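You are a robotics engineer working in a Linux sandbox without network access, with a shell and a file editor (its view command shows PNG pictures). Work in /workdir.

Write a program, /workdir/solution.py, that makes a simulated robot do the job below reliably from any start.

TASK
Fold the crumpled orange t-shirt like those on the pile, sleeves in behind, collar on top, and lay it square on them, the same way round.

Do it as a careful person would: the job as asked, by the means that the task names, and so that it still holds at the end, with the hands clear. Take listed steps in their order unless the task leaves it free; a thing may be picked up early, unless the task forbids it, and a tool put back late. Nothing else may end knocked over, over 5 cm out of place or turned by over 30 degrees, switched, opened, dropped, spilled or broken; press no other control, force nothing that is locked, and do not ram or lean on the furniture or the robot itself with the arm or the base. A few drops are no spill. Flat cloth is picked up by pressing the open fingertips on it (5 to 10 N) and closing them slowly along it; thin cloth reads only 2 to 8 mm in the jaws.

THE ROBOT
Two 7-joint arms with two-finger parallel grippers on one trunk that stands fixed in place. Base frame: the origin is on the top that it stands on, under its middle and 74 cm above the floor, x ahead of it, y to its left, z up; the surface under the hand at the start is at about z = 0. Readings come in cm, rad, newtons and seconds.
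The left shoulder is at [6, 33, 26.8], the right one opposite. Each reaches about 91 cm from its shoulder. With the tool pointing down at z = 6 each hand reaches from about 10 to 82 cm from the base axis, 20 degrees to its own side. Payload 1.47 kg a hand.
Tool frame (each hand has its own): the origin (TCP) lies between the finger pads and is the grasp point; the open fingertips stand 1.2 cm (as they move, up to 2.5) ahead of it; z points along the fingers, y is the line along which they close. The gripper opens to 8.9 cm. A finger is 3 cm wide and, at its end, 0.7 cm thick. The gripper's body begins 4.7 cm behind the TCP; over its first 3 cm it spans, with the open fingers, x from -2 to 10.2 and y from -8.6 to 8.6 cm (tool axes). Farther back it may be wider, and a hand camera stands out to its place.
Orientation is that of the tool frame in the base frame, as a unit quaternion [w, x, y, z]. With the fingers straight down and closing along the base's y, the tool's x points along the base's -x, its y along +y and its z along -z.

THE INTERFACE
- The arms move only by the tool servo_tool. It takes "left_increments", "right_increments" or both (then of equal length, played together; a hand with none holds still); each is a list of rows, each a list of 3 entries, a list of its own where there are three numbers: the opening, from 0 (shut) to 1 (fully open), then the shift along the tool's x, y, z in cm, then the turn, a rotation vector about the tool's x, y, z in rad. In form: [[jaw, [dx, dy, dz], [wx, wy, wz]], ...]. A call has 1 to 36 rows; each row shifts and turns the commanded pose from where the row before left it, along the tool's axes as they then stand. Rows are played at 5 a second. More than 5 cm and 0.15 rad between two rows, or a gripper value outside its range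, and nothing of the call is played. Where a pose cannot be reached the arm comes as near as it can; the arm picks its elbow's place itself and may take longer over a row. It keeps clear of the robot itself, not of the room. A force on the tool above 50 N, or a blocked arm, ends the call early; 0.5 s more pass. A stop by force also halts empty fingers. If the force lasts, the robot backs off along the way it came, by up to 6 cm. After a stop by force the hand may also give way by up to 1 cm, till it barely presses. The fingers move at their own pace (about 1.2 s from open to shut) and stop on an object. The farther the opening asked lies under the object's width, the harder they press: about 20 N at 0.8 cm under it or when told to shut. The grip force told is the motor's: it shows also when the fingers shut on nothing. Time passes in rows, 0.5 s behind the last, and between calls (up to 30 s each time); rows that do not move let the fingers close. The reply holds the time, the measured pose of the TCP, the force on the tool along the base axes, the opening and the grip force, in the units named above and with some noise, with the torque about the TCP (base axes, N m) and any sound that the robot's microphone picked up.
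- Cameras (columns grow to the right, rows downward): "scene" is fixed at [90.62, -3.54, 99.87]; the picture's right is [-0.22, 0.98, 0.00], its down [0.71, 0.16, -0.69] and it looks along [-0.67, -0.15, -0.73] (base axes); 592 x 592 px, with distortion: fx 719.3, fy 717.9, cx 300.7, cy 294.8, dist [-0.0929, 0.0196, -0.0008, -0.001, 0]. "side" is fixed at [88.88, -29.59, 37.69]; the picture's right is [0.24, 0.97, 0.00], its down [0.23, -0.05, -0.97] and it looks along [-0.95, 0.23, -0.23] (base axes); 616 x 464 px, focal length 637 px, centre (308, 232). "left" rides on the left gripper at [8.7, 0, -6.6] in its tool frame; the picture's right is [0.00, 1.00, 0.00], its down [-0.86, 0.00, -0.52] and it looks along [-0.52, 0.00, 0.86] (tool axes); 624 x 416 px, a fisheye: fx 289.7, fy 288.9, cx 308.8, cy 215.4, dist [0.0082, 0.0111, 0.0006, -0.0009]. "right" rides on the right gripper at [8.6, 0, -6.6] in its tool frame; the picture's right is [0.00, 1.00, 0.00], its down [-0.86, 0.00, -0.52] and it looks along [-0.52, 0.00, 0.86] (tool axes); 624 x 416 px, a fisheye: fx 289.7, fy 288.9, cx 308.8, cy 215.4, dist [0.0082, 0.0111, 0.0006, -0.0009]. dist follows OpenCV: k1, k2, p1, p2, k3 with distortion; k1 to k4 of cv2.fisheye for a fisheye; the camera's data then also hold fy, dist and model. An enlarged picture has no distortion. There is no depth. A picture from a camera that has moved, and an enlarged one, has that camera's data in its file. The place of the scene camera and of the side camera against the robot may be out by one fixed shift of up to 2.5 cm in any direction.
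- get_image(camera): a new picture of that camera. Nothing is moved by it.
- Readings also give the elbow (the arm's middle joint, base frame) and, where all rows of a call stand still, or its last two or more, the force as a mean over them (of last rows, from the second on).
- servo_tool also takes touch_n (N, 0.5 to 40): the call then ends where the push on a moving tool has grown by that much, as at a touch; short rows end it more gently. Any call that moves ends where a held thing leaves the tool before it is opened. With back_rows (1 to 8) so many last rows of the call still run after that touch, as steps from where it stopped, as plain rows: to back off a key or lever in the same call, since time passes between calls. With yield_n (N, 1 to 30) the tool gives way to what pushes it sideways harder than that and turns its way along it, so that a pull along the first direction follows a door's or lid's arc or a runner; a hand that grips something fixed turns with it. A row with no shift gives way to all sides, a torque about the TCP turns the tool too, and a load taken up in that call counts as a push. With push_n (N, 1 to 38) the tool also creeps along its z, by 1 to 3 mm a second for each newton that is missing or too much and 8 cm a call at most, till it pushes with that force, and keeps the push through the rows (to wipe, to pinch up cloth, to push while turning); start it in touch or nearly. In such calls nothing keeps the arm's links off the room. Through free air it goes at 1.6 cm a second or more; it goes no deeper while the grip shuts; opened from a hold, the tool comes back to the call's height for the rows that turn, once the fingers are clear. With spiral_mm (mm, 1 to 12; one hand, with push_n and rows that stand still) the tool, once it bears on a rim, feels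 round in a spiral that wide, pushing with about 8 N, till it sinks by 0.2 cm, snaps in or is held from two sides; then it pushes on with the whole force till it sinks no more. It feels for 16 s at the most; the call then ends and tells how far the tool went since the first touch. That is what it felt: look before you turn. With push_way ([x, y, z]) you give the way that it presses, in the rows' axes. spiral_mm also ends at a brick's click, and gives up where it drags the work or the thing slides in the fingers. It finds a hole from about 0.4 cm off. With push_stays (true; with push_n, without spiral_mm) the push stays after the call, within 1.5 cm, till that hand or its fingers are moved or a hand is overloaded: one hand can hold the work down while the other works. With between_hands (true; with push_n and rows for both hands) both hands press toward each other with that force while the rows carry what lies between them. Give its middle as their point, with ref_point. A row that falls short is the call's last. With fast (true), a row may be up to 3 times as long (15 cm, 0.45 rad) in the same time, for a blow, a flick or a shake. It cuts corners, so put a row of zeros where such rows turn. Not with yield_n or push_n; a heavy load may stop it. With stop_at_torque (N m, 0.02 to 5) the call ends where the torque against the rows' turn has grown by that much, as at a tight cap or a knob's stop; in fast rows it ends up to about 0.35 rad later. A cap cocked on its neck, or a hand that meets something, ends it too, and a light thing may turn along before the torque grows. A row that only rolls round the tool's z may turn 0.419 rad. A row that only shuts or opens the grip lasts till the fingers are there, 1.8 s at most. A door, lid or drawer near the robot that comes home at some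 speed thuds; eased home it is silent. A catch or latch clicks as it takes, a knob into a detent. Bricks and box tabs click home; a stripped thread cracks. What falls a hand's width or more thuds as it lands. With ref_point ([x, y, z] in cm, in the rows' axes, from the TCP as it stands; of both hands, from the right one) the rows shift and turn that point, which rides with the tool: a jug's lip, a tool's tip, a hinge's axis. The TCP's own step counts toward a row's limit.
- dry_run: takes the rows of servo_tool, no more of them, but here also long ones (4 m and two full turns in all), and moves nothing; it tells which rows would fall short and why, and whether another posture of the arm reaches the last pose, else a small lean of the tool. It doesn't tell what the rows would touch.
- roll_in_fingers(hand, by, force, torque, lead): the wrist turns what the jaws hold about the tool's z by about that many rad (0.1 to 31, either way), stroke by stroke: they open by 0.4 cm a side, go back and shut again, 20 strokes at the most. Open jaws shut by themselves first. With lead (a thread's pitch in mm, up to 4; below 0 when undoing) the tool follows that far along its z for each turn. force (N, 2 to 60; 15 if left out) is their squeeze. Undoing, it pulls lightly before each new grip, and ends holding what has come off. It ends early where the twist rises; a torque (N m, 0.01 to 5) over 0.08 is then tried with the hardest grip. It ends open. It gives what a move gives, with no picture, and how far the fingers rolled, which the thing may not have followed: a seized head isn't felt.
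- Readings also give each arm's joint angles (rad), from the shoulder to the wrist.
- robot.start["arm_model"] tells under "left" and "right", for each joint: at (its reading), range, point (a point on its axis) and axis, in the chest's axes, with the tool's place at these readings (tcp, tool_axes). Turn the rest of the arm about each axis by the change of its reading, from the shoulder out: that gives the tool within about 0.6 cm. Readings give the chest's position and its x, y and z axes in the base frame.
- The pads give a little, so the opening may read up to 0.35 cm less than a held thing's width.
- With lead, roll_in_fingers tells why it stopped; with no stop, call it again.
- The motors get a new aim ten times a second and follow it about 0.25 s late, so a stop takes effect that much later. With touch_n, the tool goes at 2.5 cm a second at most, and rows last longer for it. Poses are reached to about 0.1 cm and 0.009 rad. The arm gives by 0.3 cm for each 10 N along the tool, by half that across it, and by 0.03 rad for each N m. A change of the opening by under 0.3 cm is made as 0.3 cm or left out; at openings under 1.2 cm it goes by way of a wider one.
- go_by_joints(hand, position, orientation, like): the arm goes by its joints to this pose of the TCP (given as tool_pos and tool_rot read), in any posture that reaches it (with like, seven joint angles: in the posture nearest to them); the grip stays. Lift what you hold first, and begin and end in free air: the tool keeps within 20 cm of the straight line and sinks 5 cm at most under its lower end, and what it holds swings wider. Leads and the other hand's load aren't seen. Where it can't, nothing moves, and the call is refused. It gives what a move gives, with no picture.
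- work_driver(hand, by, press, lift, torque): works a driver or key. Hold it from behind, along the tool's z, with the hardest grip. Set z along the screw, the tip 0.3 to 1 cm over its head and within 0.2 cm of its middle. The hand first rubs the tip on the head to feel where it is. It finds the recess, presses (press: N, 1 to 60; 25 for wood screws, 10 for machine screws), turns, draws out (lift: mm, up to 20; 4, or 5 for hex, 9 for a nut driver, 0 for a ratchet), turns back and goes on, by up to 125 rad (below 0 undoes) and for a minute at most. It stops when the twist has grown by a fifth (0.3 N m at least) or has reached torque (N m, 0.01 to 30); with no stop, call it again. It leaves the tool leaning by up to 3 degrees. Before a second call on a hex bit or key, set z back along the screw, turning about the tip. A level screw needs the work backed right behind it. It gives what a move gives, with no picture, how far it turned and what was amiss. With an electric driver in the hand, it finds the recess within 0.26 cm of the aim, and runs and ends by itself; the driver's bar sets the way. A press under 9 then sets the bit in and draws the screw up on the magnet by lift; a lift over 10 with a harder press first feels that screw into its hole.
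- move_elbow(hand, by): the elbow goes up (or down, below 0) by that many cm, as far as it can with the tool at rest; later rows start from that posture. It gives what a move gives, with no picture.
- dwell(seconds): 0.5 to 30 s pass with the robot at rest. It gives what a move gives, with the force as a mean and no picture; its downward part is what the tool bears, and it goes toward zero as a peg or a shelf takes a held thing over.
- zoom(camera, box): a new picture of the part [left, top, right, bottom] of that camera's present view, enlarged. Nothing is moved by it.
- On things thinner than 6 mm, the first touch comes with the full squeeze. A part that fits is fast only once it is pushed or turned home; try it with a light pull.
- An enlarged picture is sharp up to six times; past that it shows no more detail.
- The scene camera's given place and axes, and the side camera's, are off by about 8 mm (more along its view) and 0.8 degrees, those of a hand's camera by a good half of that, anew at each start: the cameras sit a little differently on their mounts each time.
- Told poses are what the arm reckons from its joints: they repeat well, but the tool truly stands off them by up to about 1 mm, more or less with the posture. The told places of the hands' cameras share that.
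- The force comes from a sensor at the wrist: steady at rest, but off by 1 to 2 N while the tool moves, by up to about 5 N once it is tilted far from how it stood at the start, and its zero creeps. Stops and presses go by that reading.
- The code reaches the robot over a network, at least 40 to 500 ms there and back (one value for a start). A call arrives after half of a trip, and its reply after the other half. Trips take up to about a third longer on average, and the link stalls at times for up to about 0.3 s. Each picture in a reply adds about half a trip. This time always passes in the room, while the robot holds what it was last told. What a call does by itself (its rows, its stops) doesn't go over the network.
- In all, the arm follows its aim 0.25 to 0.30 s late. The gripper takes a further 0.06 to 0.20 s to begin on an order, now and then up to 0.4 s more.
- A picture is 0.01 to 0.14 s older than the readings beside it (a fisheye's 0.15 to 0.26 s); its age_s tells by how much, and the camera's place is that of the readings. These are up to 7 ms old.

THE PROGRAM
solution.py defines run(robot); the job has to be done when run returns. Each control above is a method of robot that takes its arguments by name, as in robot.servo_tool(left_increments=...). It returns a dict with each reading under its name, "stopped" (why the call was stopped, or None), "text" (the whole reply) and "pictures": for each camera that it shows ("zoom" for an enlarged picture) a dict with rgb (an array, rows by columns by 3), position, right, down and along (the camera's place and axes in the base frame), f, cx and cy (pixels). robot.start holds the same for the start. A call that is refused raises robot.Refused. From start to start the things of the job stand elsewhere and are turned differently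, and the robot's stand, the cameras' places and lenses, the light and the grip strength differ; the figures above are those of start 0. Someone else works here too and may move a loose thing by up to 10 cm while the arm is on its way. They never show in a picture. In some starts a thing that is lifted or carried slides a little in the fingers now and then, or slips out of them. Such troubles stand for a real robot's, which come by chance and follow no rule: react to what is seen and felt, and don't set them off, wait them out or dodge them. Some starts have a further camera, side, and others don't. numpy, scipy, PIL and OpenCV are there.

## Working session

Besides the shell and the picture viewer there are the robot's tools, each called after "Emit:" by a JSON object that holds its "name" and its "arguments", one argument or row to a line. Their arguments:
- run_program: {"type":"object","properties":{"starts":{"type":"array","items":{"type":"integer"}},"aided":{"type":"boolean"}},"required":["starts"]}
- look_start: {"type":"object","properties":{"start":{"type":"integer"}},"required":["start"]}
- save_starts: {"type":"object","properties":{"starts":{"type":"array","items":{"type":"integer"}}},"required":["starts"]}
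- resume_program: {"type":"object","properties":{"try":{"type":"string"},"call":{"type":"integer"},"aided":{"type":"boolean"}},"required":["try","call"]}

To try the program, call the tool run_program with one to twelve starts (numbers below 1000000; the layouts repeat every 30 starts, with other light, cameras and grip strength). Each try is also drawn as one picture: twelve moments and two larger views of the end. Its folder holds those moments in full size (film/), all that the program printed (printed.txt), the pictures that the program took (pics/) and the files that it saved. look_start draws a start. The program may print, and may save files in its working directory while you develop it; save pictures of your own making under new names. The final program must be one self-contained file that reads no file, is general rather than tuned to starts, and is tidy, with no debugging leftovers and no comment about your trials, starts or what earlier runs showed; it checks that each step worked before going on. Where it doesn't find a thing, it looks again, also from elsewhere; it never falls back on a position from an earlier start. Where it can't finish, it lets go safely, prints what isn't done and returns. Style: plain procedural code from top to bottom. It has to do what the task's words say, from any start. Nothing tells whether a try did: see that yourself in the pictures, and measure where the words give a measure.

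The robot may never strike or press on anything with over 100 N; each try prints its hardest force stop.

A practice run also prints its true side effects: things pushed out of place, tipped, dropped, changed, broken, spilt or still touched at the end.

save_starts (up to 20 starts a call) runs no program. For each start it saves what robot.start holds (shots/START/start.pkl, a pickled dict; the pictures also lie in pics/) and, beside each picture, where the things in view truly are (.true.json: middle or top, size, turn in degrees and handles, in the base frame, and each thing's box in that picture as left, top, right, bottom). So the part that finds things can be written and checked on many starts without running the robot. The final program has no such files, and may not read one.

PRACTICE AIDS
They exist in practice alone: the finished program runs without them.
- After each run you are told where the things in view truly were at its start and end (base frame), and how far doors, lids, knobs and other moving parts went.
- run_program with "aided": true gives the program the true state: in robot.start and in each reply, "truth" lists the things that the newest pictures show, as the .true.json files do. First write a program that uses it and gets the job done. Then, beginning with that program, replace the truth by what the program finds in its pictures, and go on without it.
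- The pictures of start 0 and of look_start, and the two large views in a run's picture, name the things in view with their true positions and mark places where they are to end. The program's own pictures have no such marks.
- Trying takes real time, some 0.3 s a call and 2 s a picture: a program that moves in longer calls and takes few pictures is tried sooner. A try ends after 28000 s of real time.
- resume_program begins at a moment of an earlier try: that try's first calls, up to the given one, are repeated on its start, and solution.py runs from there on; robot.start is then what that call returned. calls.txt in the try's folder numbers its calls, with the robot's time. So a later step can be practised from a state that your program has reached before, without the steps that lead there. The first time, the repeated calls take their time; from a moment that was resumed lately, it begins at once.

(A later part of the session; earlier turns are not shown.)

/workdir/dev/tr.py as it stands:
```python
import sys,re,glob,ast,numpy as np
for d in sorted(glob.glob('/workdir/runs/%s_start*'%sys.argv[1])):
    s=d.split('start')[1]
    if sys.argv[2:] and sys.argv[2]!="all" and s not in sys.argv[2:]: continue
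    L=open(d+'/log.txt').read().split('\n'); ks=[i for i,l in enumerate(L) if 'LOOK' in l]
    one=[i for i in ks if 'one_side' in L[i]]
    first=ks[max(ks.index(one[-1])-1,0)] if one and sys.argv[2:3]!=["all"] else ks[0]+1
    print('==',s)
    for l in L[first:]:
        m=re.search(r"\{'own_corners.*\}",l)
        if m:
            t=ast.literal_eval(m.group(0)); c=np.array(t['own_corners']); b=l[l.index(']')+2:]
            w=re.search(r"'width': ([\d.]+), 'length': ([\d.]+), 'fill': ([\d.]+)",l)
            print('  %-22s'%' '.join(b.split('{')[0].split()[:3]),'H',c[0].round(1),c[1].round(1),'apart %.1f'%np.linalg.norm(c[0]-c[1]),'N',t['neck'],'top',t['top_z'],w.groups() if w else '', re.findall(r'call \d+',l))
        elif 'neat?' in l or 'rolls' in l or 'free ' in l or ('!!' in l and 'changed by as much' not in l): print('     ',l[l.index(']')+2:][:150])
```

```bash
cd /workdir; sed -n 1,330p dev/p4_steps.py
```

```text
def begin(robot):
    """Notes the robot's state and turns the hands toward the table, well back from anything ahead."""
    W.update(robot=robot, now=robot.start, walls=[-18, 200], things=np.array([[200, 0, 0, 1.0]]))
    W.update(held=[], lifts=0, missed=[], turned=None, hem_holds=0, stage="open", home=None)
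    W["jaw"] = {hand: min(1.0, robot.start[hand + "_finger_gap"] / FULL_OPENING) for hand in HANDS}
    learn_arms(robot.start)
    move({"left": changed(pose_of("left"), xy=(36, 16), z=33, jaw=1),
          "right": changed(pose_of("right"), xy=(36, min(-22, pose_of("right")[1])), z=33, jaw=1)}, step=9, fast=True)
    move({hand: changed(pose_of(hand), yaw=LOOK[hand][3]) for hand in HANDS}, step=14, turn=24, fast=True)


def note_things(pile, clutter):
    """Keeps the pile and the clutter in mind, as obstacles and as the bounds of the room for folding."""
    W["pile"], W["clutter"] = pile, clutter
    stack = [np.r_[pile["middle"] + a * pile["along"] + b * normal(pile["along"]), 0, pile["top"]]
             for a in (-8, 0, 8) for b in (-7, 0, 7)]
    W["things"] = np.array(stack + [np.r_[place, z, 3.5] for place in clutter for z in (4, 11)])
    y, radius = W["things"][:, 1], W["things"][:, 3] + 0.5 + 0.3 * W["things"][:, 2]
    W["span"] = (y + radius)[y < 0].max(initial=-45), (y - radius)[y > 0].min(initial=45)


def survey():
    """Finds the end of the table, the clutter and the pile. False if there is no pile to be seen."""
    views = [top_view(picture, 0.5) for picture in look()]
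    W["end"], W["board"] = find_table_end(views)
    W["walls"] = [-200, W["end"]] if W["board"] else [-18, 200]
    log("end", W["end"], W["board"])  #DEV
    cloth = np.any([orange(view) & seen for view, seen in views], 0) & (PLACES[..., 0] < W["end"] - 1)
    places = sorted((PLACES[part].mean(0) for part in blobs(cloth, 40)), key=lambda place: -abs(place[1]))
    for place in places + [np.array(spot, float) for spot in ((30, 38), (30, -38), (5, -58), (5, 58))]:
        pile = look_at_pile(place)
        if pile and np.linalg.norm(pile["middle"] - place) > 9:
            pile = look_at_pile(pile["middle"])
        if pile:
            note_things(dict(pile, **pile["rough"], top=pile["top"] + 1), find_clutter(views))
            return True
        go_look()
    return False


def middle_for(width):
    """The y nearest to the robot's middle at which something that wide lies clear of the pile and the clutter."""
    low, high = W["span"][0] + width / 2, W["span"][1] - width / 2
    return min(max(0, low), high) if W["pile"]["middle"][1] > 0 else max(min(0, high), low)


def out_of_bounds(place):
    """How far a place lies past where the fingers can press on the table."""
    return max(0.0, place[0] - W["end"] + (3.0 if W["board"] else 1.0))


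def draw_out(spots, height=0.3):
    """Lifts the shirt by one of the spots (cost, place, way) so that it hangs free, and lays it out lengthwise."""
    log("OP draw_out")  #DEV
    x, low, high = min(W["end"] - 15, 37), max(W["span"][0] + 6, -38), min(W["span"][1] - 5, 17)
    tries = []
    for cost, place, way in spots:
        for hand, start, end in (("right", high, low), ("left", low + 10, high)):
            for k, turn in enumerate((0, 45, -45, 90)):
                grip = dict(grip_round(place, heading(bearing(way) + turn), 5), height=height)
                stations = [[*(place + 4 * unit([x - place[0], 0])), 12 + 5 * height, 0, 0, 0], [x, start, 56, 0, 0, 0],
                            [x - 1, (start + end) / 2, 28, 0, 0, 0], [x - 2, end, 2, 0, 0, 0]]
                tries.append((cost + 0.2 * k + 2 * (hand == "left"), {hand: grip}, {hand: stations}))
    chosen = best_plan(tries)
    if chosen:
        if pinch(chosen) and carry(chosen, 0, 2) and carry(chosen, 2):
            W.update(held=[pose_of(hand)[:2] for hand in chosen["grips"]], lifts=W["lifts"] + 1)
        let_go(dict.fromkeys(chosen["grips"], (0, 0)))
    return chosen is not None


def level_stations(path, width, turn=0.0):
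    """Stations for two level hands `width` apart, whose middle follows a path of (x, y, z, turn, wanted lean x)."""
    return {hand: [[*((x, y) + SIDE[hand] * width / 2 * heading(90 + angle)), z, turn + angle, lean, 0]
                   for x, y, z, angle, lean in path] for hand in HANDS}


def lifting_try(cost, grips, top, onward=()):
    """A try at lifting the cloth by two grips, which turn about their middle till they are level at the top.

    The grips are also to suit the path that is to follow from there."""
    left, right = (grips[hand]["end"] for hand in HANDS)
    turn, width = (90 - bearing(left - right) + 180) % 360 - 180, 0.96 * np.linalg.norm(left - right) - 1
    path = [(*((left + right) / 2 * (1 - share) + share * np.array(top[:2])), height * top[2], (turned - 1) * turn, 0)
            for share, turned, height in ((0.12, 0.08, 0.25), (0.55, 0.55, 0.65))]
    path.append((*top, 0, -15 if top[0] > 30 else 15))
    return cost + max(abs(turn) - 100, 0) / 8, grips, level_stations(path + list(onward), width, turn)


def hang_up(chosen):
    """Lifts the cloth and draws the hands apart until it is taut. Gives their distance, or None without a hold."""
    if not (pinch(chosen) and carry(chosen, 0, 3)):
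        let_go(dict.fromkeys(HANDS, (0, 0)))
        return None
    step = np.array([0, (54 - pose_of("left")[1] + pose_of("right")[1]) / 2, 0, 0, 0, 0, 0])
    if not W["slipped"] and step[1] > 0:
        move({hand: pose_of(hand) + SIDE[hand] * step for hand in HANDS}, step=0.5, touch_n=2.5)
    log("stretched", pose_of("left")[1] - pose_of("right")[1], truth_now())  #DEV
    return pose_of("left")[1] - pose_of("right")[1]


def lay_down(routes, wipe=(0, 0), **pace):
    move(routes, **pace)
    W["held"] = [pose_of(hand)[:2] for hand in HANDS]
    let_go(dict.fromkeys(HANDS, wipe))


def lay_short(width):
    """Lays down what hangs between the hands so that its lower part lies flat, and all of it within reach."""
    y = middle_for(width + 4)
    near = max(16, 6 + np.sqrt(max(20 ** 2 - max(33 - abs(y) - width / 2, 0) ** 2, 0)))
    far = min(W["end"] - 4.5, near + 33)
    path = [(far, y, 35, 0, -15), (near + 3, y, 38 - far + near, 0, 0), (near, y, 2, 0, 10)]
    lay_down(plan_on(level_stations(path, width - 1.2))["routes"])


def from_last_hold(corners):
    """How far each corner lies from where the hands let go last."""
    held = np.linspace(W["held"][0], W["held"][-1], 30)
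    return [np.linalg.norm(held - tip, axis=1).min() for tip, _, _ in corners]


def hang_by_corners(corners):
    """Hangs the shirt by a corner that was held last and the one that hung lowest, and lays it down again.

    After a hold by the hem it takes both far corners instead, so that the hem hangs free and unfolds."""
    log("OP corners")  #DEV
    away, tries = from_last_hold(corners), []
    for i, (a, a_inward, a_share) in enumerate(corners):
        for k, (b, b_inward, b_share) in enumerate(corners):
            apart, (near, far) = np.linalg.norm(a - b), sorted((away[i], away[k]))
            worth = (near / 2 if W["hem_holds"] else far - near / 2) + 0.35 * apart - 40 * (a_share + b_share)
            top = (min(W["end"] - 6, 46), middle_for(apart + 4), 47)
            for turn in (0, 45, -45) if apart > 18 else ():
                way = heading(bearing(a - b) + 90 + turn)
                grips = {"left": grip_round(a + 2.6 * a_inward, way, 4.5), "right": grip_round(b + 2.6 * b_inward, way, 4.5)}
                tries.append(lifting_try(abs(turn) / 60 - worth, grips, top))
    chosen = best_plan(tries)
    width = chosen and hang_up(chosen)
    if width:
        lay_short(width)
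    return chosen is not None


def hem_grips(cloth, left, right, opening, height=0.0, margin=0.5):
    """Ways to pinch a hem just inside its two corners, square to it or aslant, as (cost, grips)."""
    along, grips = way_into(cloth, left, right), {}
    for hand, corner in zip(HANDS, (left, right)):
        out = SIDE[hand] * unit(left - right)
        inside = corner + 4 * along - 4 * out
        place = inside + (min(edge_along(cloth["depth"], inside, out), 6) - 1.9) * out
        edge = place - min(edge_along(cloth["depth"], place, -along), 7) * along
        farther = out_of_bounds(edge + margin * along) / max(-along[0], 0.2)
        if value_at(cloth["depth"], [inside])[0] < 0.3 or farther > 3.5:
            return []
        grips[hand] = grip_at(edge, along, opening, height, margin + farther)
    inward = np.sign(normal(along) @ (right - left))
    return [(slant / 30, {hand: swivelled(grips[hand], SIDE[hand] * inward * slant) for hand in HANDS})
            for slant in (0, 30, 55)]


def collar_side():
    """The sign of x toward which the flat shirt's collar has to lie: it is turned over on its way to the pile."""
    return -np.sign(W["pile"]["along"][0])


def long_path():
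    """The path of the hem's middle that lays the whole shirt out, with its collar to that side."""
    y, far = middle_for(SLEEVE_SPAN), min(W["end"] + (-3.3 if W["board"] else 4), 56)
    if collar_side() > 0:
        top, hem = np.array([far, y]), np.array([P["hem x"], 0.3 * y])
    else:
        hem = np.array([np.clip(W["end"] - 6.5, 49, 56), y])
        top = np.array([max(hem[0] - 45, P["top x"]), y])
    angle = bearing(collar_side() * (top - hem))
    return [(*top, P["top z"], angle, -15 * collar_side()), (*(0.36 * top + 0.64 * hem), 16.5, angle, 0), (*hem, P["hem z"], angle, 0)]


def print_shows():
    """Whether the hands' cameras see white on the shirt's chest, which lies on the table already."""
    left, right = (pose_of(hand)[:2] for hand in HANDS)
    along = collar_side() * normal(unit(right - left))
    chest = {"middle": (left + right) / 2 + 15.5 * along, "along": along, "width": 14, "length": 12}
    cells, areas = (beyond_box(chest, PLACES) < 0) & (PLACES[..., 0] < W["end"] - 1.2), []
    for hand in HANDS:
        view, seen = top_view(take_picture(hand), 0.5)
        keep("face", show(view * seen[..., None])[100:350, 175:465])  #DEV
        white = (view[..., 2] > 0.6 * view[..., 0]) & (view[..., 0] > 0.55)
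        areas.append((white & seen & cells).sum() * CELL ** 2)
    log("face", areas, truth_now())  #DEV
    return max(areas) > 4


def sideways_path(sign, turn):
    """The path that turns the hem and puts it down toward +y or -y, with the shirt beside it."""
    x, y = min(W["end"] - (7 if W["board"] else 4), 49) - 16, 4 * sign - 2
    return [(x + 4, 0, 40, 0, 0), (x + 2, y - 7 * sign, 47, turn / 2, 0), (x, y - 13 * sign, 40, turn, 0),
            (x, y - 12 * sign, 14, turn, 0), (x, y, 2, turn, 0)]


def turn_about(width, side):
    """Puts the hem down sideways, so that the hands can change corners. False if there is no room for that.

    `side` is the sign of x toward which the shirt lay from its hem when it was gripped, as the hands stand now."""
    plans = [dict(plan_on(level_stations(sideways_path(sign, -90 * sign * side), width - 1.2)), sign=sign) for sign in (1, -1)]
    chosen = min(plans, key=lambda each: each["cost"] - 0.5 * each["sign"])
    if chosen["room"] > 0.3:
        log("OP turn about")  #DEV
        lay_down(chosen["routes"])
        out, ahead = unit(W["held"][1] - W["held"][0]), np.array([0, chosen["sign"]])
        W["turned"] = (W["held"][1] + 2 * out + ahead, W["held"][0] - 2 * out + ahead)
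    return chosen["room"] > 0.3


def lying_side(grips):
    """The sign of x toward which the cloth lies from two grips on its hem, once they are turned level."""
    return np.sign(grips["left"]["way"] @ normal(grips["right"]["end"] - grips["left"]["end"]))


def hang_by_hem(cloth, pairs):
    """Hangs the shirt by its hem, at one of the pairs (cost, left corner, right corner), and lays it out on its front.

    Where that would bring the print on top, it is put down for the hands to change corners instead."""
    log("OP hem", len(pairs))  #DEV
    path, tries = long_path(), []
    top = (min(path[0][0], W["end"] - 1), path[0][1], 50)
    front_up, back_up = cloth["print"] > 60, cloth["print"] < 6 and cloth["area"] > 1250
    for cost, left, right in pairs:
        for more, grips in hem_grips(cloth, left, right, P["hem"]):
            side = lying_side(grips)
            if front_up if side == collar_side() else back_up:
                tries += [lifting_try(cost + more + 4, grips, (36, 0, 50), sideways_path(sign, -90 * sign * side)[1:3])
                          for sign in (1, -1)]
            else:
                tries.append(lifting_try(cost + more, grips, top, path[1:]))
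    chosen = best_plan(tries)
    width = chosen and hang_up(chosen)
    if width and (W["slipped"] or abs(width - 32) > 3.5):
        lay_short(width)
        W["hem_holds"] = 0
    elif width:
        W["hem_holds"] += 1
        side = lying_side(chosen["grips"])
        if not ((front_up if side == collar_side() else back_up) and turn_about(width, side)):
            routes = plan_on(level_stations(path, width - 0.6))["routes"]
            move({hand: routes[hand][:2] for hand in HANDS}, step=4)
            if not (print_shows() and turn_about(width, side)):
                lay_down({hand: routes[hand][2:] for hand in HANDS}, step=3)
    return chosen is not None


def open_further(cloth, corners, hems):
    """Takes the next step toward a shirt that lies flat on its front."""
    turned, W["turned"] = W["turned"], None
    if turned and hang_by_hem(cloth, [(0, *turned)]):
        return
    if hems:
        _, a, b = hems[0]
        laid_well = np.linalg.norm(a - b) > 30.5 and W["hem_holds"] < (4 if cloth["print"] > 60 else 3)
        if (laid_well or not W["hem_holds"]) and hang_by_hem(cloth, [(0, a, b), (0, b, a)]):
            return
    corners = [corner for corner in corners if not out_of_bounds(corner[0] + 2 * corner[1])]
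    drawn = box_of(cloth["mask"])["length"] > (44 if W["lifts"] < 2 else 32)
    if not (W["held"] and drawn and hang_by_corners(corners)):
        away = from_last_hold(corners) if W["held"] else [3 * np.linalg.norm(tip - cloth["middle"]) for tip, _, _ in corners]
        draw_out([(24 * share - far, tip + 3.2 * inward, inward) for (tip, inward, share), far in zip(corners, away)]
                 + [(10, cloth["middle"], np.array([1.0, 0]))])
    W["hem_holds"] = 0


def fold(holds, line, way):
    """Folds the cloth over a line, given by a place on it and the way across it, by one of the holds (cost, grips)."""
    tries, drop = [], P["drop"]
    for cost, grips in holds:
        stations = {}
        for hand, grip in grips.items():
            reach = (line - grip["end"]) @ way
            stations[hand] = [[*(grip["end"] + ahead * reach * way), 0.6 * drop + up * reach, 0, *(ahead / 2 * P["lean"] * way)]
                              for ahead, up in ((0.25, 0.55), (0.9, 0.8), (1.6, 0.55))]
            stations[hand].append([*(grip["end"] + (2 * reach - 0.4 * drop) * way), drop, 0, *(P["lean"] * way)])
        tries.append((cost, grips, stations))
    chosen = best_plan(tries)
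    if chosen:
        if pinch(chosen):
            snap("pinched")  #DEV
            carry(chosen, 0, step=3)
            log("laid", truth_now())  #DEV
        snap("laid")  #DEV
        let_go(dict.fromkeys(HANDS, P["wipe"] * way))
    return chosen is not None


def fold_side(cloth, shirt, sign, at_hem, at_collar):
    """Folds one side in with its sleeve, over a line that lies so far from the middle at the hem and at the collar."""
    P.update(P.get("by side", {}).get(sign, {}))  #DEV
    along, across = shirt["along"], sign * normal(shirt["along"])
    points = PLACES[cloth["mask"]]
    tip = points[np.argmax(points @ (across + 0.1 * along))]
    sleeve = tip - 4 * across - 0.8 * along
    sleeve = sleeve + edge_along(cloth["depth"], sleeve, across) * across
    hem = shirt["hem"] + (shirt["half"] - 4) * across + 4 * along
    hem = hem - (edge_along(cloth["depth"], hem, -along) - 2.0) * along
    hem = hem + edge_along(cloth["depth"], hem, across) * across
    grips = [grip_at(place, -across, opening, 0, P["margin"]) for place, opening in ((sleeve, P["sleeve"]), (hem, P["corner"]))]
    holds = [(0, dict(zip(hands, grips))) for hands in (HANDS[::sign], HANDS[::-sign])]
    return fold(holds, shirt["hem"] + at_hem * across, -sign * normal(unit(shirt["length"] * along + (at_collar - at_hem) * across)))


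def first_fold(cloth, shirt):
    """How far from the middle the left side's fold runs at the hem and at the collar; None unless it is neat."""
    across, along = normal(shirt["along"]), shirt["along"]
    shirt["hem"] = shirt["hem"] + (extent(cloth, shirt["hem"], along) - shirt["length"]) * along
    shirt["hem"] = shirt["hem"] - (np.median(side_edges(cloth, shirt, -1, BODY_ROWS)) - shirt["half"]) * across
    rows = np.arange(3, shirt["length"] - 5, 2)
    edges = side_edges(cloth, shirt, 1, rows)
    line = np.polyfit(rows, edges, 1)
    ends = np.polyval(line, [0, shirt["length"]])
    log("  first fold", ends.round(1), edges.round(1).tolist(), side_edges(cloth, shirt, -1, BODY_ROWS).round(1).tolist())  #DEV
    straight = np.abs(np.polyval(line, rows) - edges).max() < 1.3 * P["lax"]
    return ends if straight and np.abs(ends - P["lines"] - 0.4).max() < 2.5 * P["lax"] else None


def rolling_tries(cloth, middle, way, path, opening, height, cost, taut):
    """Tries at gripping both edges of folded cloth level with a place, and turning it over from there along a way.

    The hands roll by half a turn meanwhile, so that the end beyond them lands flat. Each row of the path holds
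    x, y and z, the turn of the way, the share of the roll, and the hands' leans outward and backward."""
    outs = {hand: SIDE[hand] * np.sign(way[0]) * normal(way) for hand in HANDS}
```

```bash
cd /workdir; sed -n 330,610p dev/p4_steps.py; cat dev/synth.py
```

```text
    outs = {hand: SIDE[hand] * np.sign(way[0]) * normal(way) for hand in HANDS}
    edges = {hand: middle + edge_along(cloth["depth"], middle, outs[hand]) * outs[hand] for hand in HANDS}
    half = np.linalg.norm(edges["left"] - edges["right"]) / 2 - opening - P["scoop margin"] + 0.6 + taut / 2
    tries = []
    for slants, upright in (((0, 0), 0), ((0, 0), 0.35), ((1, 0), 0), ((0, 1), 0), ((1, 1), 0), ((1, 1), 0.35)):
        grips, stations = {}, {}
        for hand, slant in zip(HANDS, P["slant"] * np.array(slants)):
            sign = SIDE[hand] * np.sign(way[0])
            grips[hand] = scoop_at(edges[hand], -outs[hand], opening, height, sign * slant)
            stations[hand] = []
            for x, y, z, turn, share, outward, backward in path:
                out, ahead = heading(bearing(outs[hand]) + turn), heading(bearing(way) + turn)
                stations[hand].append([*((x, y) + half * out), z, turn + share * sign * (180 - slant),
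                                       *((1 - upright) * outward * out - backward * ahead)])
        tries.append((cost + 2 * sum(slants) + 5 * upright + 5 * max(out_of_bounds(edge) for edge in edges.values()), grips, stations))
    return tries


def release_sides(wipe):
    """Lets go of both edges and strokes them outward, with the lower fingers kept off what lies beneath."""
    out = unit((pose_of("left") - pose_of("right"))[:2])
    slope = max(abs(tool_turn(hand).apply([0, 1, 0])[2]) for hand in HANDS)
    let_go({hand: wipe * SIDE[hand] * out for hand in HANDS}, P["release"] * FULL_OPENING / 2 * slope)


def middle_across(cloth, place, way):
    """The middle between the cloth's edges, level with a place."""
    left, right = (edge_along(cloth["depth"], place, sign * normal(way)) for sign in (1, -1))
    return place + (left - right) / 2 * normal(way)


def fold_in_half(cloth, strip):
    """Folds the strip's hem half onto its collar half."""
    way, tries = strip["along"], []
    crease = middle_across(cloth, strip["middle"] + (strip["length"] / 2 - P["packet length"]) * way, way)
    shoulders = middle_across(cloth, crease + 15 * way, way)
    to_hem = min(edge_along(cloth["depth"], crease + k * normal(way), -way) for k in (6, -6))
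    middle, onward = middle_across(cloth, crease - (to_hem - 3) * way, way), unit(shoulders - crease)
    for cost, slant in P["end slants"]:
        grips, stations = {}, {}
        for hand in HANDS:
            sign = SIDE[hand] * np.sign(way[0])
            out = sign * normal(way)
            inside = middle + (edge_along(cloth["depth"], middle, out) - P["end inset"] + P["end out"] * slant) * out
            edge = inside - edge_along(cloth["depth"], inside, -way) * way
            grip = grips[hand] = scoop_at(edge, way, P["half"], 0.3, -sign * slant)
            grip["tilt"] = -P["end tilt"] * grip["way"]
            reach = (crease - grip["end"]) @ way
            end = crease + (reach - P["loss"]) * onward + ((grip["end"] - middle) @ out + P["half taut"] / 2) * sign * normal(onward)
            lean = P["half lean"] * heading(bearing(way) + sign * slant)
            stations[hand] = [[*((1 - ahead) * grip["end"] + ahead * end), z, share * P["end roll"] * sign * slant, *(max(ahead, 0.5) * lean)]
                              for ahead, z, share in ((0.12, 0.55 * reach + 1, 0.15), (0.45, 0.8 * reach + 1, 0.5),
                                                      (0.8, 0.55 * reach + 2, 0.9), (1, P["half drop"], 1))]
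        tries.append((cost + 5 * max(out_of_bounds(grip["start"]) for grip in grips.values()), grips, stations))
    chosen = best_plan(tries)
    if chosen:
        if pinch(chosen):
            snap("pinched")  #DEV
            carry(chosen, 0, step=3)
            log("laid", truth_now())  #DEV
            snap("laid")  #DEV
        let_go(dict.fromkeys(HANDS, P["half wipe"] * onward))
        W["hem half"] = to_hem - P["loss"]
    return chosen is not None


def draw_taut(chosen, station):
    """Moves the hands apart until the cloth between them is taut, and keeps them so from a station of the plan on."""
    snap("slack")  #DEV
    apart = (pose_of("left") - pose_of("right"))[:2]
    step = (P["widest"] * unit(apart) - apart) / 2
    move({hand: changed(pose_of(hand), xy=pose_of(hand)[:2] + SIDE[hand] * step) for hand in HANDS}, step=0.3, touch_n=P["tension"])
    gain = np.linalg.norm((pose_of("left") - pose_of("right"))[:2]) / np.linalg.norm(apart) - 1
    log("taut %.1f -> %.1f" % (np.linalg.norm(apart), np.linalg.norm(apart) * (1 + gain)), truth_now())  #DEV
    snap("taut")  #DEV
    left, right = (chosen["routes"][hand][4 + station:, :2] for hand in HANDS)
    shift = gain / 2 * (left - right)
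    left += shift
    right -= shift
    return not W["slipped"]


def put_on_pile(cloth, packet):
    """Takes the folded shirt by its sides, near the collar, and turns it over onto the pile. False if it isn't taken."""
    pile = W["pile"]
    way, onward = -packet["along"], pile["along"]
    free = min(W["hem half"] - P["hem spare"], packet["length"] - P["collar spare"])
    start = middle_across(cloth, packet["middle"] + (packet["length"] / 2 - free) * way, way)
    turn, level = (bearing(onward) - bearing(way) + 180) % 360 - 180, pile["top"]
    end = pile["middle"] + (free - packet["length"] / 2 + P["shift"]) * onward
    over, high = end - (free + P["over"]) * onward, level + free + 6
    log("  free %.1f of %.1f" % (free, packet["length"]), "turn", turn)  #DEV
    lean = P["pile lean"]
    path = [(*(start + 0.2 * free * way), 0.55 * free + 1, 0, 0.15, 30, 0), (*(start + 0.75 * free * way), free + 1, 0, 0.45, lean, 0),
            (*(start + 0.9 * free * way), high, 0, 0.5, lean, 0), (max(over[0], 28), 0.5 * (start[1] + over[1]), high, turn / 2, 0.5, lean, 0),
            (*over, high - 2, turn, 0.5, lean, 0), (*over, level + free + 1.5, turn, 0.55, lean, 0),
            (*(end - 0.8 * free * onward), level + 0.82 * free + 1.5, turn, 0.7, lean, 10),
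            (*(end - 0.35 * free * onward), level + 0.45 * free + 2.5, turn, 0.95, lean, P["pile hang"]),
            (*end, level + 4, turn, 1, lean, P["pile hang"])]
    chosen = best_plan(rolling_tries(cloth, start, way, path, P["scoop"], 1.3, 0, P["taut"]))
    if chosen is None:
        return False
    log("  rolls", [(chosen["routes"][hand][-1, 3] - chosen["routes"][hand][3, 3]).round() for hand in HANDS], [chosen["routes"][hand][-1, 4:6].round() for hand in HANDS])  #DEV
    held = pinch(chosen)
    snap("pinched")  #DEV
    if held and carry(chosen, 0, 3, step=3.5) and draw_taut(chosen, 3) and carry(chosen, 3, 5, step=3.5) and not W["slipped"]:
        log("over pile", truth_now())  #DEV
        if carry(chosen, 5, step=2.5):
            move({hand: raised(pose_of(hand), -P["sink"]) for hand in HANDS}, step=0.5, touch_n=2)
            log("on pile", truth_now())  #DEV
            snap("on")  #DEV
    elif held:
        move({hand: chosen["routes"][hand][6:2:-1] for hand in HANDS}, step=3)
    release_sides(P["packet wipe"])
    return held


def place_in_reach(pile):
    """Where a pile that lies beside one arm has to be for the other arm to reach it too; None if it does already."""
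    x, y = pile["middle"]
    return None if abs(y) < 46 and x > 24 else np.array([max(x, min(31, W["end"] - 25)), np.clip(y, -P["pile y"], P["pile y"])])


def push_pile(goal, axis):
    """Pushes the pile by its lowest shirt, with two open fingers, till it stands level with a goal and square to it."""
    pile = W["pile"]
    hand, other = HANDS if pile["middle"][1] > 0 else HANDS[::-1]
    way = max((heading(bearing(goal["along"]) + turn) for turn in (0, 90, 180, 270)),
              key=lambda each: each[axis] * (goal["middle"] - pile["middle"])[axis])
    shift = (goal["middle"] - pile["middle"]) @ way * way
    if shift @ way < 1.5:
        return True
    touch = pile["middle"] - (1.7 + pile["length" if abs(way @ pile["along"]) > 0.7 else "width"] / 2) * way
    touch[1] += 1.5 * SIDE[hand] * (axis == 0)  # leaves the wrist more room beside its own shoulder
    options, tilt = [], np.zeros((1, 7, 7))
    tilt[0, 1:, 4:6] = 4 * way
    for yaw in bearing(way) % 180 + np.array([-180, 0, 180, 360]):
        down = np.r_[touch - 2.5 * way, 0.3, yaw, -P["push lean"] * way, 0.9]
        clear = changed(down, xy=touch + shift - 2 * way)
        route = [changed((pose_of(hand) + down) / 2, z=28), raised(down, 14), down, changed(down, xy=touch),
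                 changed(down, xy=touch + shift), clear, raised(clear, 13)]
        options.append((route, np.concatenate([leeway(FREE, LEANING, *[FIXED] * 4, LEANING), tilt]),
                        abs(yaw - pose_of(hand)[3]) / 200))
    note_things(dict(pile, top=-9), W["clutter"])
    chosen = choose({hand: options, other: aside_routes(other, 7)})
    log("  plan slide %.1f" % chosen["room"], chosen["explain"], chosen["routes"][hand][2].round())  #DEV
    routes = chosen["routes"]
    pushed = chosen["room"] > 0 and move({each: routes[each][:2] for each in HANDS}, step=9, turn=18, fast=True)
    if pushed:
        move({hand: raised(routes[hand][2], 6)})
        move({hand: raised(routes[hand][2], -2)}, step=0.5, touch_n=3)
        height = pose_of(hand)[2] + 0.4
        pushed = height < 1.2 and move({hand: [changed(pose, z=height) for pose in routes[hand][2:5]]}, step=1.2)
        move({hand: pose_of(hand) + routes[hand][5:] - routes[hand][4]})
    note_things(dict(pile, middle=pile["middle"] + pushed * shift), W["clutter"])
    return pushed


def find_pile_again():
    """Measures the pile anew where it was last. False if it isn't there."""
    pile = look_at_pile(W["pile"]["middle"])
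    if pile:
        note_things(pile, W["clutter"])
    return pile is not None


def slide_pile(goal, axes):
    """Slides the pile to a place, first along one of the base's axes and then along the other."""
    for axis in axes:
        for _ in range(3):
            pushed = push_pile(goal, axis)
            find_pile_again()
            if pushed:
                break


def find_strays(top, pile):
    """For each hand's side of the pile: how far cloth sticks out past the top layer's edge, and where on that edge."""
    strays, offsets = {}, PLACES[top["mask"]] - pile["middle"]
    rows, lengthwise = np.arange(-9, 11.1, 0.5), offsets @ pile["along"]
    for hand in HANDS:
        out = SIDE[hand] * np.sign(pile["along"][0]) * normal(pile["along"])
        reach = np.array([(offsets @ out)[np.abs(lengthwise - row) < 0.4].max(initial=0) for row in rows])
        edge = min(np.percentile(reach, 55), pile["width"] / 2 + 1)
        farthest = rows[np.argmax(ndimage.gaussian_filter1d(np.maximum(reach, edge), 2))]
        strays[hand] = {"by": reach.max() - edge, "out": out, "at": pile["middle"] + farthest * pile["along"] + edge * out}
    log("  strays", {hand: (round(stray["by"], 1), stray["at"].round(1).tolist()) for hand, stray in strays.items()})  #DEV
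    return strays


def lies_neatly(top, pile):
    """Whether the top of the pile, as measured with the shirt on it, is a neat new layer that lies square on the old."""
    if top is None:
        return False
    axes = np.array([pile["along"], normal(pile["along"])])
    growth = np.array([top["length"] - pile["length"], top["width"] - pile["width"]])
    edges = np.abs(axes @ (top["middle"] - pile["middle"])) + growth / 2
    mark = np.abs(axes @ (top["mark"] - pile["mark"]))
    log("  neat? growth", growth.round(1), "edges", edges.round(1), "mark", mark.round(1), "fill %.2f rise %.1f turn %.0f" % (top["fill"], top["top"] - pile["top"], np.degrees(np.arccos(min(1, top["along"] @ pile["along"])))))  #DEV
    return (growth.max() < 2.9 and edges.max() < 2.5 and mark[0] < 3 and mark[1] < 2 and top["fill"] > 0.86
            and top["along"] @ pile["along"] > 0.985 and top["top"] > pile["top"] + 0.6)


def put_away(cloth, packet):
    """Lays the folded shirt on the pile, and takes it off again unless it lies there neatly. True if it does."""
    pile = W["pile"]
    if not put_on_pile(cloth, packet):
        return False
    go_look()
    top = look_at_pile(pile["middle"])
    log("placed", truth_now())  #DEV
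    top and find_strays(top, pile)  #DEV
    if lies_neatly(top, pile):
        W["pile"] = dict(pile, top=top["top"])
        return True
    if P.get("keep", 0): return True  #DEV
    go_look()
    W["stage"] = "open"
    draw_out([(k, pile["middle"] + (5 - 4 * k) * pile["along"], pile["along"]) for k in range(3)], pile["top"] + 2)
    return False


def fits(box, width, length):
    return abs(box["width"] - width) < 2.2 * P["lax"] and abs(box["length"] - length) < 2.2 * P["lax"] and box["fill"] > 0.85


def next_step(cloth):
    """Checks what the last step has left, and takes the step that follows from it. True once the shirt is put away."""
    stage, shirt = W["stage"], W.get("shirt")
    box = box_of(cloth["mask"], shirt and shirt["along"])
    if stage == "halved" and (fits(box, FOLDED[0], P["packet length"]) or P.get("force") and box["length"] < 30) and len(W["missed"]) < 5:
        find_pile_again()
        near = place_in_reach(W["pile"])
        if near is not None:
            W["home"] = W["home"] or W["pile"]
            slide_pile(dict(W["home"], middle=near), (0, 1))
        views = [top_view(picture, 1.2) for picture in look()]
        cloth = find_cloth(views)
        return cloth is not None and put_away(cloth, box_of(cloth["mask"], shirt["along"]))
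    if stage in ("both sides", "halved") and fits(box, FOLDED[0], shirt["length"] + 1) and fold_in_half(cloth, box):
        W["stage"] = "halved"
        return False
    ends = first_fold(cloth, shirt) if stage in ("one side", "both sides") and box["width"] > 26 else None
    if ends is not None:
        at_hem, at_collar = np.clip(2 * np.array(P["lines"]) + 0.4 - ends, np.array(P["lines"]) - 1, np.array(P["lines"]) + 1)
        if fold_side(cloth, shirt, -1, at_hem, at_collar):
            W["stage"] = "both sides"
            return False
    W["stage"], corners = "open", find_corners(cloth)
    hems = find_hems(cloth, corners)
    W["shirt"] = measure_flat(cloth, *hems[0][1:]) if hems and cloth["print"] < 6 else None
    if (W["shirt"] and W["shirt"]["along"][0] * collar_side() > 0.93
            and fold_side(cloth, W["shirt"], 1, *P["lines"])):
        W.update(stage="one side", held=[], lifts=0, hem_holds=0)
    else:
        if W["step"] > P["steps"] - 5: return True  #DEV
        open_further(cloth, corners, hems)
    return False


def run(robot):
    if not dev_setup(robot):  #DEV
      begin(Counting(robot))
      if not survey():
        print("Not done: the pile of folded shirts was not found.")
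        return
    for W["step"] in range(P["steps"]):
        views = [top_view(picture, 0.5) for picture in look()]
        cloth = find_cloth(views)
        dev_look(views, cloth)  #DEV
        if W["stage"] == P.get("stop"): return  #DEV
        if cloth and next_step(cloth):
            break
    if W["home"]:
        x, y = W["home"]["middle"]
        slide_pile(dict(W["home"], middle=np.array([x, np.sign(y) * max(abs(y), min(abs(y) + 2.5, 55))])), (1, 0))
    go_look()
import sys,os,time,numpy as np,cv2
sys.path.insert(0,'/workdir/dev'); import fake
os.makedirs('/tmp/f',exist_ok=True); os.chdir('/tmp/f')
LAY={'A32':(0,50.8,False,(30.7,32.1),None),'A42':(13,50.8,False,(30.7,42.1),None),'B53':(5,53.7,True,(4.3,-57.1),(17.5,26.75)),'B58':(4,58.3,True,(9.3,-52.1),(22.7,30.5)),'B63':(6,63.6,True,(14.3,-57.1),(28.5,25.5)),'B63b':(19,63.6,True,(14.3,-52.1),(28.7,31.7))}
def layout(sid):
    s=sid%30; return 'B53' if s in(5,12) else 'B58' if s in (4,11,17,22) else 'B63' if s in (6,9,18,19,20,25) else 'A42' if s in (13,14,15,16,24,26,29) else 'A32'
def setup(name,quiet=False):
    G=fake.load(); W=G['W']; sid,end,board,pile,bk=LAY[name]
    G['log']=(lambda *a: print('     ',*a) if (str(a[0]).startswith(('  plan','  back','  pile','  fi','OP','  rolls')) and not quiet and not (str(a[0]).startswith(('  back','  plan rel','  plan carry')) and float(a[0].split()[-1])>1.5)) else None); G["keep"]=lambda *a:None; W["kept"]=0; G['truth_now']=lambda:''
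    r=fake.Fake(G,sid); G['begin'](r); W['end']=end; W['board']=board; W['walls']=[-200,end] if board else [-18,200]; W['step']=0
    cl=np.mgrid[bk[0]+3:47:6j,bk[1]+3:41:3j].reshape(2,-1).T if bk else np.zeros((0,2))
    G['note_things']({'middle':np.array(pile),'along':np.array([1.,0])*(1 if board else -1),'width':20.8,'length':23,'top':4.1},cl)
    G['P'].update(eval(os.environ.get('PP','{}')))
    G['go_look'](); return G,W,r
def cloth(G,poly):
    v=np.ones(G['MAP_SHAPE']+(3,),np.float32)
    cv2.fillPoly(v,[np.round((np.array(poly)-G['MAP_FROM'])/G['CELL'])[:,::-1].astype(np.int32)],(1,.48,.25))
    return G['find_cloth']([(v,np.ones(G['MAP_SHAPE'],bool))]*2)
H=[(16.4,1),(16.4,27.3),(19.5,26.2),(24.3,34.7),(15.2,41),(5.9,45.2)]
def shape(G,origin,along,left,right,v0=1):
    side=lambda f:H if not f else [(9.9,v0),(10.5,43),(5.9,45.2)]
    pts=side(left)+[(0,43.9)]+[(-u,v) for u,v in side(right)[::-1]]
    return cloth(G,np.array(origin)+np.array(pts)@np.array([G['normal'](along),along],float))
if __name__=='__main__':
  for name in sys.argv[2:] or LAY:
    G,W,r=setup(name); print(name,W['span']); what=sys.argv[1]
    def t(label,f):
        t0=time.time(); a=W['now']['time']; r.worst=0; r.q6=9; r.sw=0; ok=f(); G['go_look'](); print('  ',label,ok,W['stage'],'cpu %.1f sim %.1f miss %.1f q6 %.2f q3 %.1f'%(time.time()-t0,W['now']['time']-a,r.worst,r.q6,r.sw))
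    path=G['long_path'](); al=G['collar_side']()*G['heading'](path[2][3]); o=np.array(path[2][:2])-3.0*al
    print('  hem',o.round(1),'along',al.round(2))
    G['look_at_pile']=lambda p:None
    if 'f' in what:
        for k,c in enumerate((shape(G,o,al,0,0),shape(G,o,al,1,0),shape(G,o,al,1,1))): t('fold%d'%k,lambda:G['next_step'](c))
    if 'h' in what:
        for sl in (0,3):
            c=shape(G,o+sl*al,al,1,1); t('half%d'%sl,lambda:G['fold_in_half'](c,G['box_of'](c['mask'],al)))
    if 'p' in what:
        home=W['pile']; goal=G['place_in_reach'](W['pile']); print(goal)
        if goal is not None:
            if 's' in what: t('out',lambda:G['slide_pile'](dict(home,middle=goal),(0,1))); print(W['pile']['middle'])
            else: G['note_things'](dict(home,middle=goal),W['clutter'])
        W['hem half']=19.0
        for sl in (-2,2):
            c=shape(G,o+sl*al,al,1,1,20.2); t('place%d'%sl,lambda:G['put_on_pile'](c,G['box_of'](c['mask'],al)))
        if 'k' in what:
            p=W['pile']; n=np.sign(p['along'][0])*G['normal'](p['along'])
            t('tuck',lambda:G['tuck_in']({h:{'by':2,'out':G['SIDE'][h]*n,'at':p['middle']+5*p['along']+10.3*G['SIDE'][h]*n} for h in G['HANDS']},4.1))
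        if goal is not None and 's' in what: t('back',lambda:G['slide_pile'](home,(1,0))); print(W['pile']['middle'])
        if 'o' in what:
            pile=W['pile']; t('off',lambda:G['draw_out']([(k, pile["middle"] + (5 - 4 * k) * pile["along"], pile["along"]) for k in range(3)], pile["top"] + 2))
    def hem(c,show):
        G['print_shows']=lambda:show; W['stage']='open'; W['hem_holds']=0
        k=G['find_corners'](c); return G['open_further'](c,k,G['find_hems'](c,k))
    if 'r' in what: t('relay',lambda:hem(shape(G,o,al,0,0),False))
    if 't' in what:
        y=G['middle_for'](54); e=min(W['end']-3,50)
        T=cloth(G,[(e,y-16.5),(e,y+16.5),(27,y+16.5),(23,y+26),(18,y+16),(18,y-16),(23,y-26),(27,y-16.5)])
        t('T',lambda:hem(T,False))
        for c0 in (T,shape(G,o,al,0,0)):
            c0=dict(c0,area=1200)
            t('turn',lambda:hem(c0,True))
            if not W['turned']: print('NO TURN'); continue
            a,b=W['turned']; s=np.sign(a[1]+b[1])
            c=cloth(G,[a,b,b+[0,-22*s],a+[0,-22*s]]); t('repick',lambda:hem(c,False))
```

```bash
cd /workdir; ls runs | tail -20; ls runs/034*; cat dev/snaps.py dev/ex.py; diff dev/p4_036.py dev/p4_steps.py | head -120
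```

```text
029_start44
029_start5
030_start0
030_start12
030_start13
030_start15
030_start17
030_start2
030_start3
030_start4
030_start6
030_start7
030_start8
030_start9
031_start15
032_start15
033_start15
034_start15
035_start15
036_start15
calls.txt
film
film.png
log.txt
pics
printed.txt
s01_pinched.png
s02_laid.png
s03_pinched.png
s04_laid.png
s05_pinched.png
s06_laid.png
s07_pinched.png
s08_slack.png
s09_taut.png
s10_on.png
solution.py
state01.pkl
state02.pkl
state03.pkl
state04.pkl
v01_open.png
v02_one_side.png
v03_both_sides.png
v04_halved.png
v05_pile.png
v06_pile.png
import sys,glob,cv2,numpy as np
fs=sorted(glob.glob('/workdir/runs/%s_*/s[0-9]*.png'%sys.argv[1])); k=[int(a) for a in sys.argv[2:]]
fs=[f for f in fs if not k or int(f.split('/')[-1][1:3]) in k]; ims=[]
for f in fs:
    im=cv2.imread(f); cv2.putText(im,f.split('/')[-1][1:-4],(4,16),0,.6,(255,0,0),2); ims.append(im)
while len(ims)%5 and len(ims)>5: ims.append(ims[0]*0)
cv2.imwrite('/workdir/dev/b.png',np.vstack([np.hstack(ims[i:i+5]) for i in range(0,len(ims),5)]))
"""ex.py RUN...: every look of resumed runs, enlarged (both cameras averaged no), plus pile -> dev/a.png; prints truth"""
import sys,glob,cv2,numpy as np,re,os
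sys.path.insert(0,'/workdir/dev'); from big import view; from cam import load
rows=[]; S=float(os.environ.get('S',0.14))
for r in sys.argv[1:]:
  for d in sorted(glob.glob('/workdir/runs/'+r+'_*')):
    L=open(d+'/log.txt').read()
    allp=[(f,load(f)) for f in sorted(glob.glob(d+'/pics/*_left.png')+glob.glob(d+'/pics/*_right.png')) if '/000_' not in f]
    ps=[p for f,p in allp if 'left' in f[-9:] and abs(p['position'][1]-15)<2 and p['position'][2]>50 and abs(p['position'][0]-30)<2]
    n=len(re.findall(r'LOOK \d+',L)); ims=[view(p,1.5,3,59,-25,21,S) for p in ps[int(os.environ.get('FROM',1)):n]]
    if 'on pile' in L:
        pl=re.findall(r"\] pile \{'middle': (\[[^\]]*\])",L.split('on pile')[0]); c=np.array(eval(pl[-1]))
        last=max(i for i,(f,p) in enumerate(allp) if p is ps[-1])
        after=[p for f,p in allp[last+2:] if p["position"][2]>40]
        for p in after[:1]+after[2:3]+after[4:5]: ims.append(view(p,6,c[0]-20,c[0]+20,c[1]-18,c[1]+18,S*40/56))
    if not ims: continue
    im=np.hstack([i[:int(56/S)-1] for i in ims]); cv2.putText(im,d.split('/')[-1],(30,30),0,.6,(255,0,0),2); rows.append(im)
    os.system("python3 /workdir/dev/tr.py %s all | sed 's/np.float64//g; s/array//g' | cut -c1-170"%r)
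w=max(r.shape[1] for r in rows)
cv2.imwrite('/workdir/dev/a.png',np.vstack([np.pad(r,((0,0),(0,w-r.shape[1]),(0,0))) for r in rows]))
367,374c367,383
<     for spare in P["half back"]:
<         reach = to_hem - spare
<         start = middle_across(cloth, crease - reach * way, way)
<         end = crease + (reach - P["loss"]) * unit(shoulders - crease)
<         path = [(*((1 - ahead) * start + ahead * end), z, 0, share, P["half lean"], P["half hang"] * (ahead > 0.6))
<                 for ahead, z, share in ((0.12, 0.55 * reach + 1, 0.15), (0.45, 0.8 * reach + 1, 0.5),
<                                         (0.8, 0.55 * reach + 2, 0.9), (1, P["half drop"], 1))]
<         tries += rolling_tries(cloth, start, way, path, P["half"], 0.3, spare, P["half taut"])
---
>     middle, onward = middle_across(cloth, crease - (to_hem - 3) * way, way), unit(shoulders - crease)
>     for cost, slant in P["end slants"]:
>         grips, stations = {}, {}
>         for hand in HANDS:
>             sign = SIDE[hand] * np.sign(way[0])
>             out = sign * normal(way)
>             inside = middle + (edge_along(cloth["depth"], middle, out) - P["end inset"] + P["end out"] * slant) * out
>             edge = inside - edge_along(cloth["depth"], inside, -way) * way
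>             grip = grips[hand] = scoop_at(edge, way, P["half"], 0.3, -sign * slant)
>             grip["tilt"] = -P["end tilt"] * grip["way"]
>             reach = (crease - grip["end"]) @ way
>             end = crease + (reach - P["loss"]) * onward + ((grip["end"] - middle) @ out + P["half taut"] / 2) * sign * normal(onward)
>             lean = P["half lean"] * heading(bearing(way) + sign * slant)
>             stations[hand] = [[*((1 - ahead) * grip["end"] + ahead * end), z, share * P["end roll"] * sign * slant, *(max(ahead, 0.5) * lean)]
>                               for ahead, z, share in ((0.12, 0.55 * reach + 1, 0.15), (0.45, 0.8 * reach + 1, 0.5),
>                                                       (0.8, 0.55 * reach + 2, 0.9), (1, P["half drop"], 1))]
>         tries.append((cost + 5 * max(out_of_bounds(grip["start"]) for grip in grips.values()), grips, stations))
382c391
<         release_sides(P["half wipe"])
---
>         let_go(dict.fromkeys(HANDS, P["half wipe"] * onward))
511,536d519
< def tuck_in(strays, level):
<     """Pushes what sticks out at the sides back under the top layer, with shut fingers that skim the pile beneath."""
<     options = {hand: aside_routes(hand, 7) for hand in HANDS}
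<     for hand, stray in strays.items():
<         out, options[hand] = stray["out"], []
<         steps = ((stray["by"] + 3.5, level + 9), (stray["by"] + 3, level - 0.6), (2.2, level + 0.3),
<                  (0.7 - P["tuck"], level + 0.5), (3, level + 1), (4, level + 10))
<         lean = easy_lean(hand, np.r_[stray["at"], level], P["tuck lean"] * out)
<         ways = np.zeros((2, 7, 7))
<         ways[0, 1:, 4:6], ways[1, 1:, 4:6] = 6 * out, 12 * normal(out)
<         for yaw in (bearing(out) - 90) % 180 + np.array([-180, 0, 180, 360]):
<             route = [np.r_[stray["at"] + away * out, z, yaw, lean, 0] for away, z in steps]
<             options[hand].append(([changed((pose_of(hand) + route[0]) / 2, z=30)] + route,
<                                   np.concatenate([leeway(FREE, *[FIXED] * 6), ways]), abs(yaw - pose_of(hand)[3]) / 200))
<     note_things(dict(W["pile"], top=-9), W["clutter"])
<     chosen = choose(options)
<     note_things(dict(W["pile"], top=level - 0.7), W["clutter"])
<     log("  plan tuck %.1f" % chosen["room"], chosen["explain"], [chosen["routes"][hand][4].round() for hand in HANDS])  #DEV
<     routes = chosen["routes"]
<     if chosen["room"] > 0.3 and move({hand: routes[hand][:2] for hand in HANDS}, step=9, turn=18, fast=True):
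<         if move({hand: routes[hand][2] for hand in strays}, step=2):
<             move({hand: routes[hand][3:5] for hand in strays}, step=0.5, touch_n=4)
<             snap("tucked")  #DEV
<         move({hand: routes[hand][5:] for hand in strays}, step=2)
< 
< 
558,567c541
<     for _ in range(P["tucks"]):
<         strays = {hand: stray for hand, stray in find_strays(top, pile).items() if stray["by"] > 0.9} if top else {}
<         if not strays:
<             break
<         lies_neatly(top, pile)  #DEV
<         go_look()
<         tuck_in(strays, pile["top"] + 0.7)
<         go_look()
<         top = look_at_pile(pile["middle"])
<         log("tucked", truth_now())  #DEV
---
>     top and find_strays(top, pile)  #DEV
```

```bash
cd /workdir; python3 dev/snaps.py 034; S=0.11 FROM=2 python3 dev/ex.py 034 036
```

```text
== 15
  laid                   H [  5.3 -17.1   0.2] [7.7 3.6 2.8] apart 21.0 N [49.7, -2.1, 0.2] top 4.1  []
  LOOK 2 one_side        H [  5.3 -17.1   0.2] [8.2 3.5 2.8] apart 21.0 N [49.7, -2.1, 0.2] top 3.8 ('31.07', '45.91', '0.83') ['call 98']
  laid                   H [ 8.2 -1.3  4. ] [8.2 3.4 2.8] apart 4.9 N [49.7, -2.1, 0.2] top 4.2  []
  LOOK 3 both_sides      H [ 8.6 -1.   4.5] [8.6 6.6 2.7] apart 7.8 N [49.6, -2.1, 0.2] top 4.8 ('20.73', '45.83', '0.87') ['call 113']
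  laid                   H [ 43.  -11.8   2.1] [46.8  7.5  2.5] apart 19.7 N [49.8, -2.3, 0.2] top 5.9  []
  LOOK 4 halved          H [ 43.  -11.9   2. ] [47.1  8.4  2.6] apart 20.7 N [49.8, -2.3, 0.2] top 5.9 ('21.21', '23.73', '0.89') ['call 127']
        free 17.4 of 23.4 turn 5.325732469558716
        rolls [(-175.0), (185.0)] [([14., 41.]), ([ 18., -36.])]
  taut 15.1 ->           H [ 28.6 -11.9  27.2] [29.   9.3 28.4] apart 21.2 N [31.8, -0.5, 28.7] top 31.2  []
  over pile              H [44.2 31.3 25.6] [43.  52.6 26.9] apart 21.4 N [46.2, 43.4, 27.2] top 29.7  []
  on pile                H [26.6 31.7  7.4] [24.1 53.   7.4] apart 21.4 N [19.8, 41.8, 5.2] top 8.2  []
  placed                 H [25.6 30.1  7. ] [22.7 53.7  5. ] apart 23.9 N [19.6, 41.4, 4.3] top 8.3  []
        neat? growth [-1.6  1.9] edges [-0.1  1.4] mark [1.5 0.8] fill 0.84 rise 3.7 turn 2
== 15
  laid                   H [  5.3 -17.1   0.2] [8.8 5.8 4.7] apart 23.6 N [49.7, -2.1, 0.2] top 5.3  []
  LOOK 2 one_side        H [  5.3 -17.1   0.2] [9.2 6.6 4.7] apart 24.4 N [49.7, -2.2, 0.2] top 5.3 ('31.42', '45.88', '0.84') ['call 98']
  laid                   H [ 9.4 -1.3  3.6] [9.2 6.5 4.7] apart 7.9 N [49.7, -2.2, 0.2] top 5.3  []
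  LOOK 3 both_sides      H [10.3 -1.1  3.2] [10.5  9.5  4.5] apart 10.7 N [49.5, -2.5, 0.2] top 5.2 ('20.78', '45.85', '0.88') ['call 113']
  laid                   H [ 38.1 -11.8   3.9] [42.8  9.   2.7] apart 21.4 N [49.8, -2.9, 0.2] top 5.9  []
  LOOK 4 halved          H [ 38.  -12.1   3.8] [43.7 10.4  2.2] apart 23.3 N [49.8, -2.9, 0.2] top 5.8 ('22.89', '25.61', '0.84') ['call 128']
        free 17.7 of 25.1 turn 6.4830780029296875
        rolls [(-149.0), (186.0)] [([15., 40.]), ([ 22., -37.])]
  taut 15.7 ->           H [ 27.8 -13.6  27.4] [28.8 11.9 27.2] apart 25.5 N [33.2, -0.3, 27.9] top 30.8  []
  over pile              H [45.5 28.  25.1] [44.9 53.9 25.7] apart 25.9 N [49.0, 43.7, 25.7] top 29.3  []
  on pile                H [29.4 31.9  8.5] [27.1 52.6  7. ] apart 20.9 N [19.8, 41.6, 4.4] top 8.6  []
  placed                 H [28.  28.8  7.8] [26.1 54.2  6.4] apart 25.5 N [19.9, 41.6, 4.3] top 8.9  []
        neat? growth [-0.8  5. ] edges [-0.1  3.2] mark [2.1 0.4] fill 0.76 rise 4.0 turn 1
  tucked                 H [28.1 29.4  7.8] [25.8 52.8  6.9] apart 23.5 N [19.9, 41.6, 4.3] top 9.3  []
        neat? growth [-0.5  2.8] edges [-0.   2.5] mark [2.1 0.5] fill 0.81 rise 3.9 turn 0
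  tucked                 H [27.9 29.9  7.9] [25.8 53.   6.9] apart 23.2 N [19.9, 41.8, 4.3] top 9.4  []
        neat? growth [-0.8  2.2] edges [-0.1  2.1] mark [2.1 0.6] fill 0.82 rise 4.2 turn 2
```

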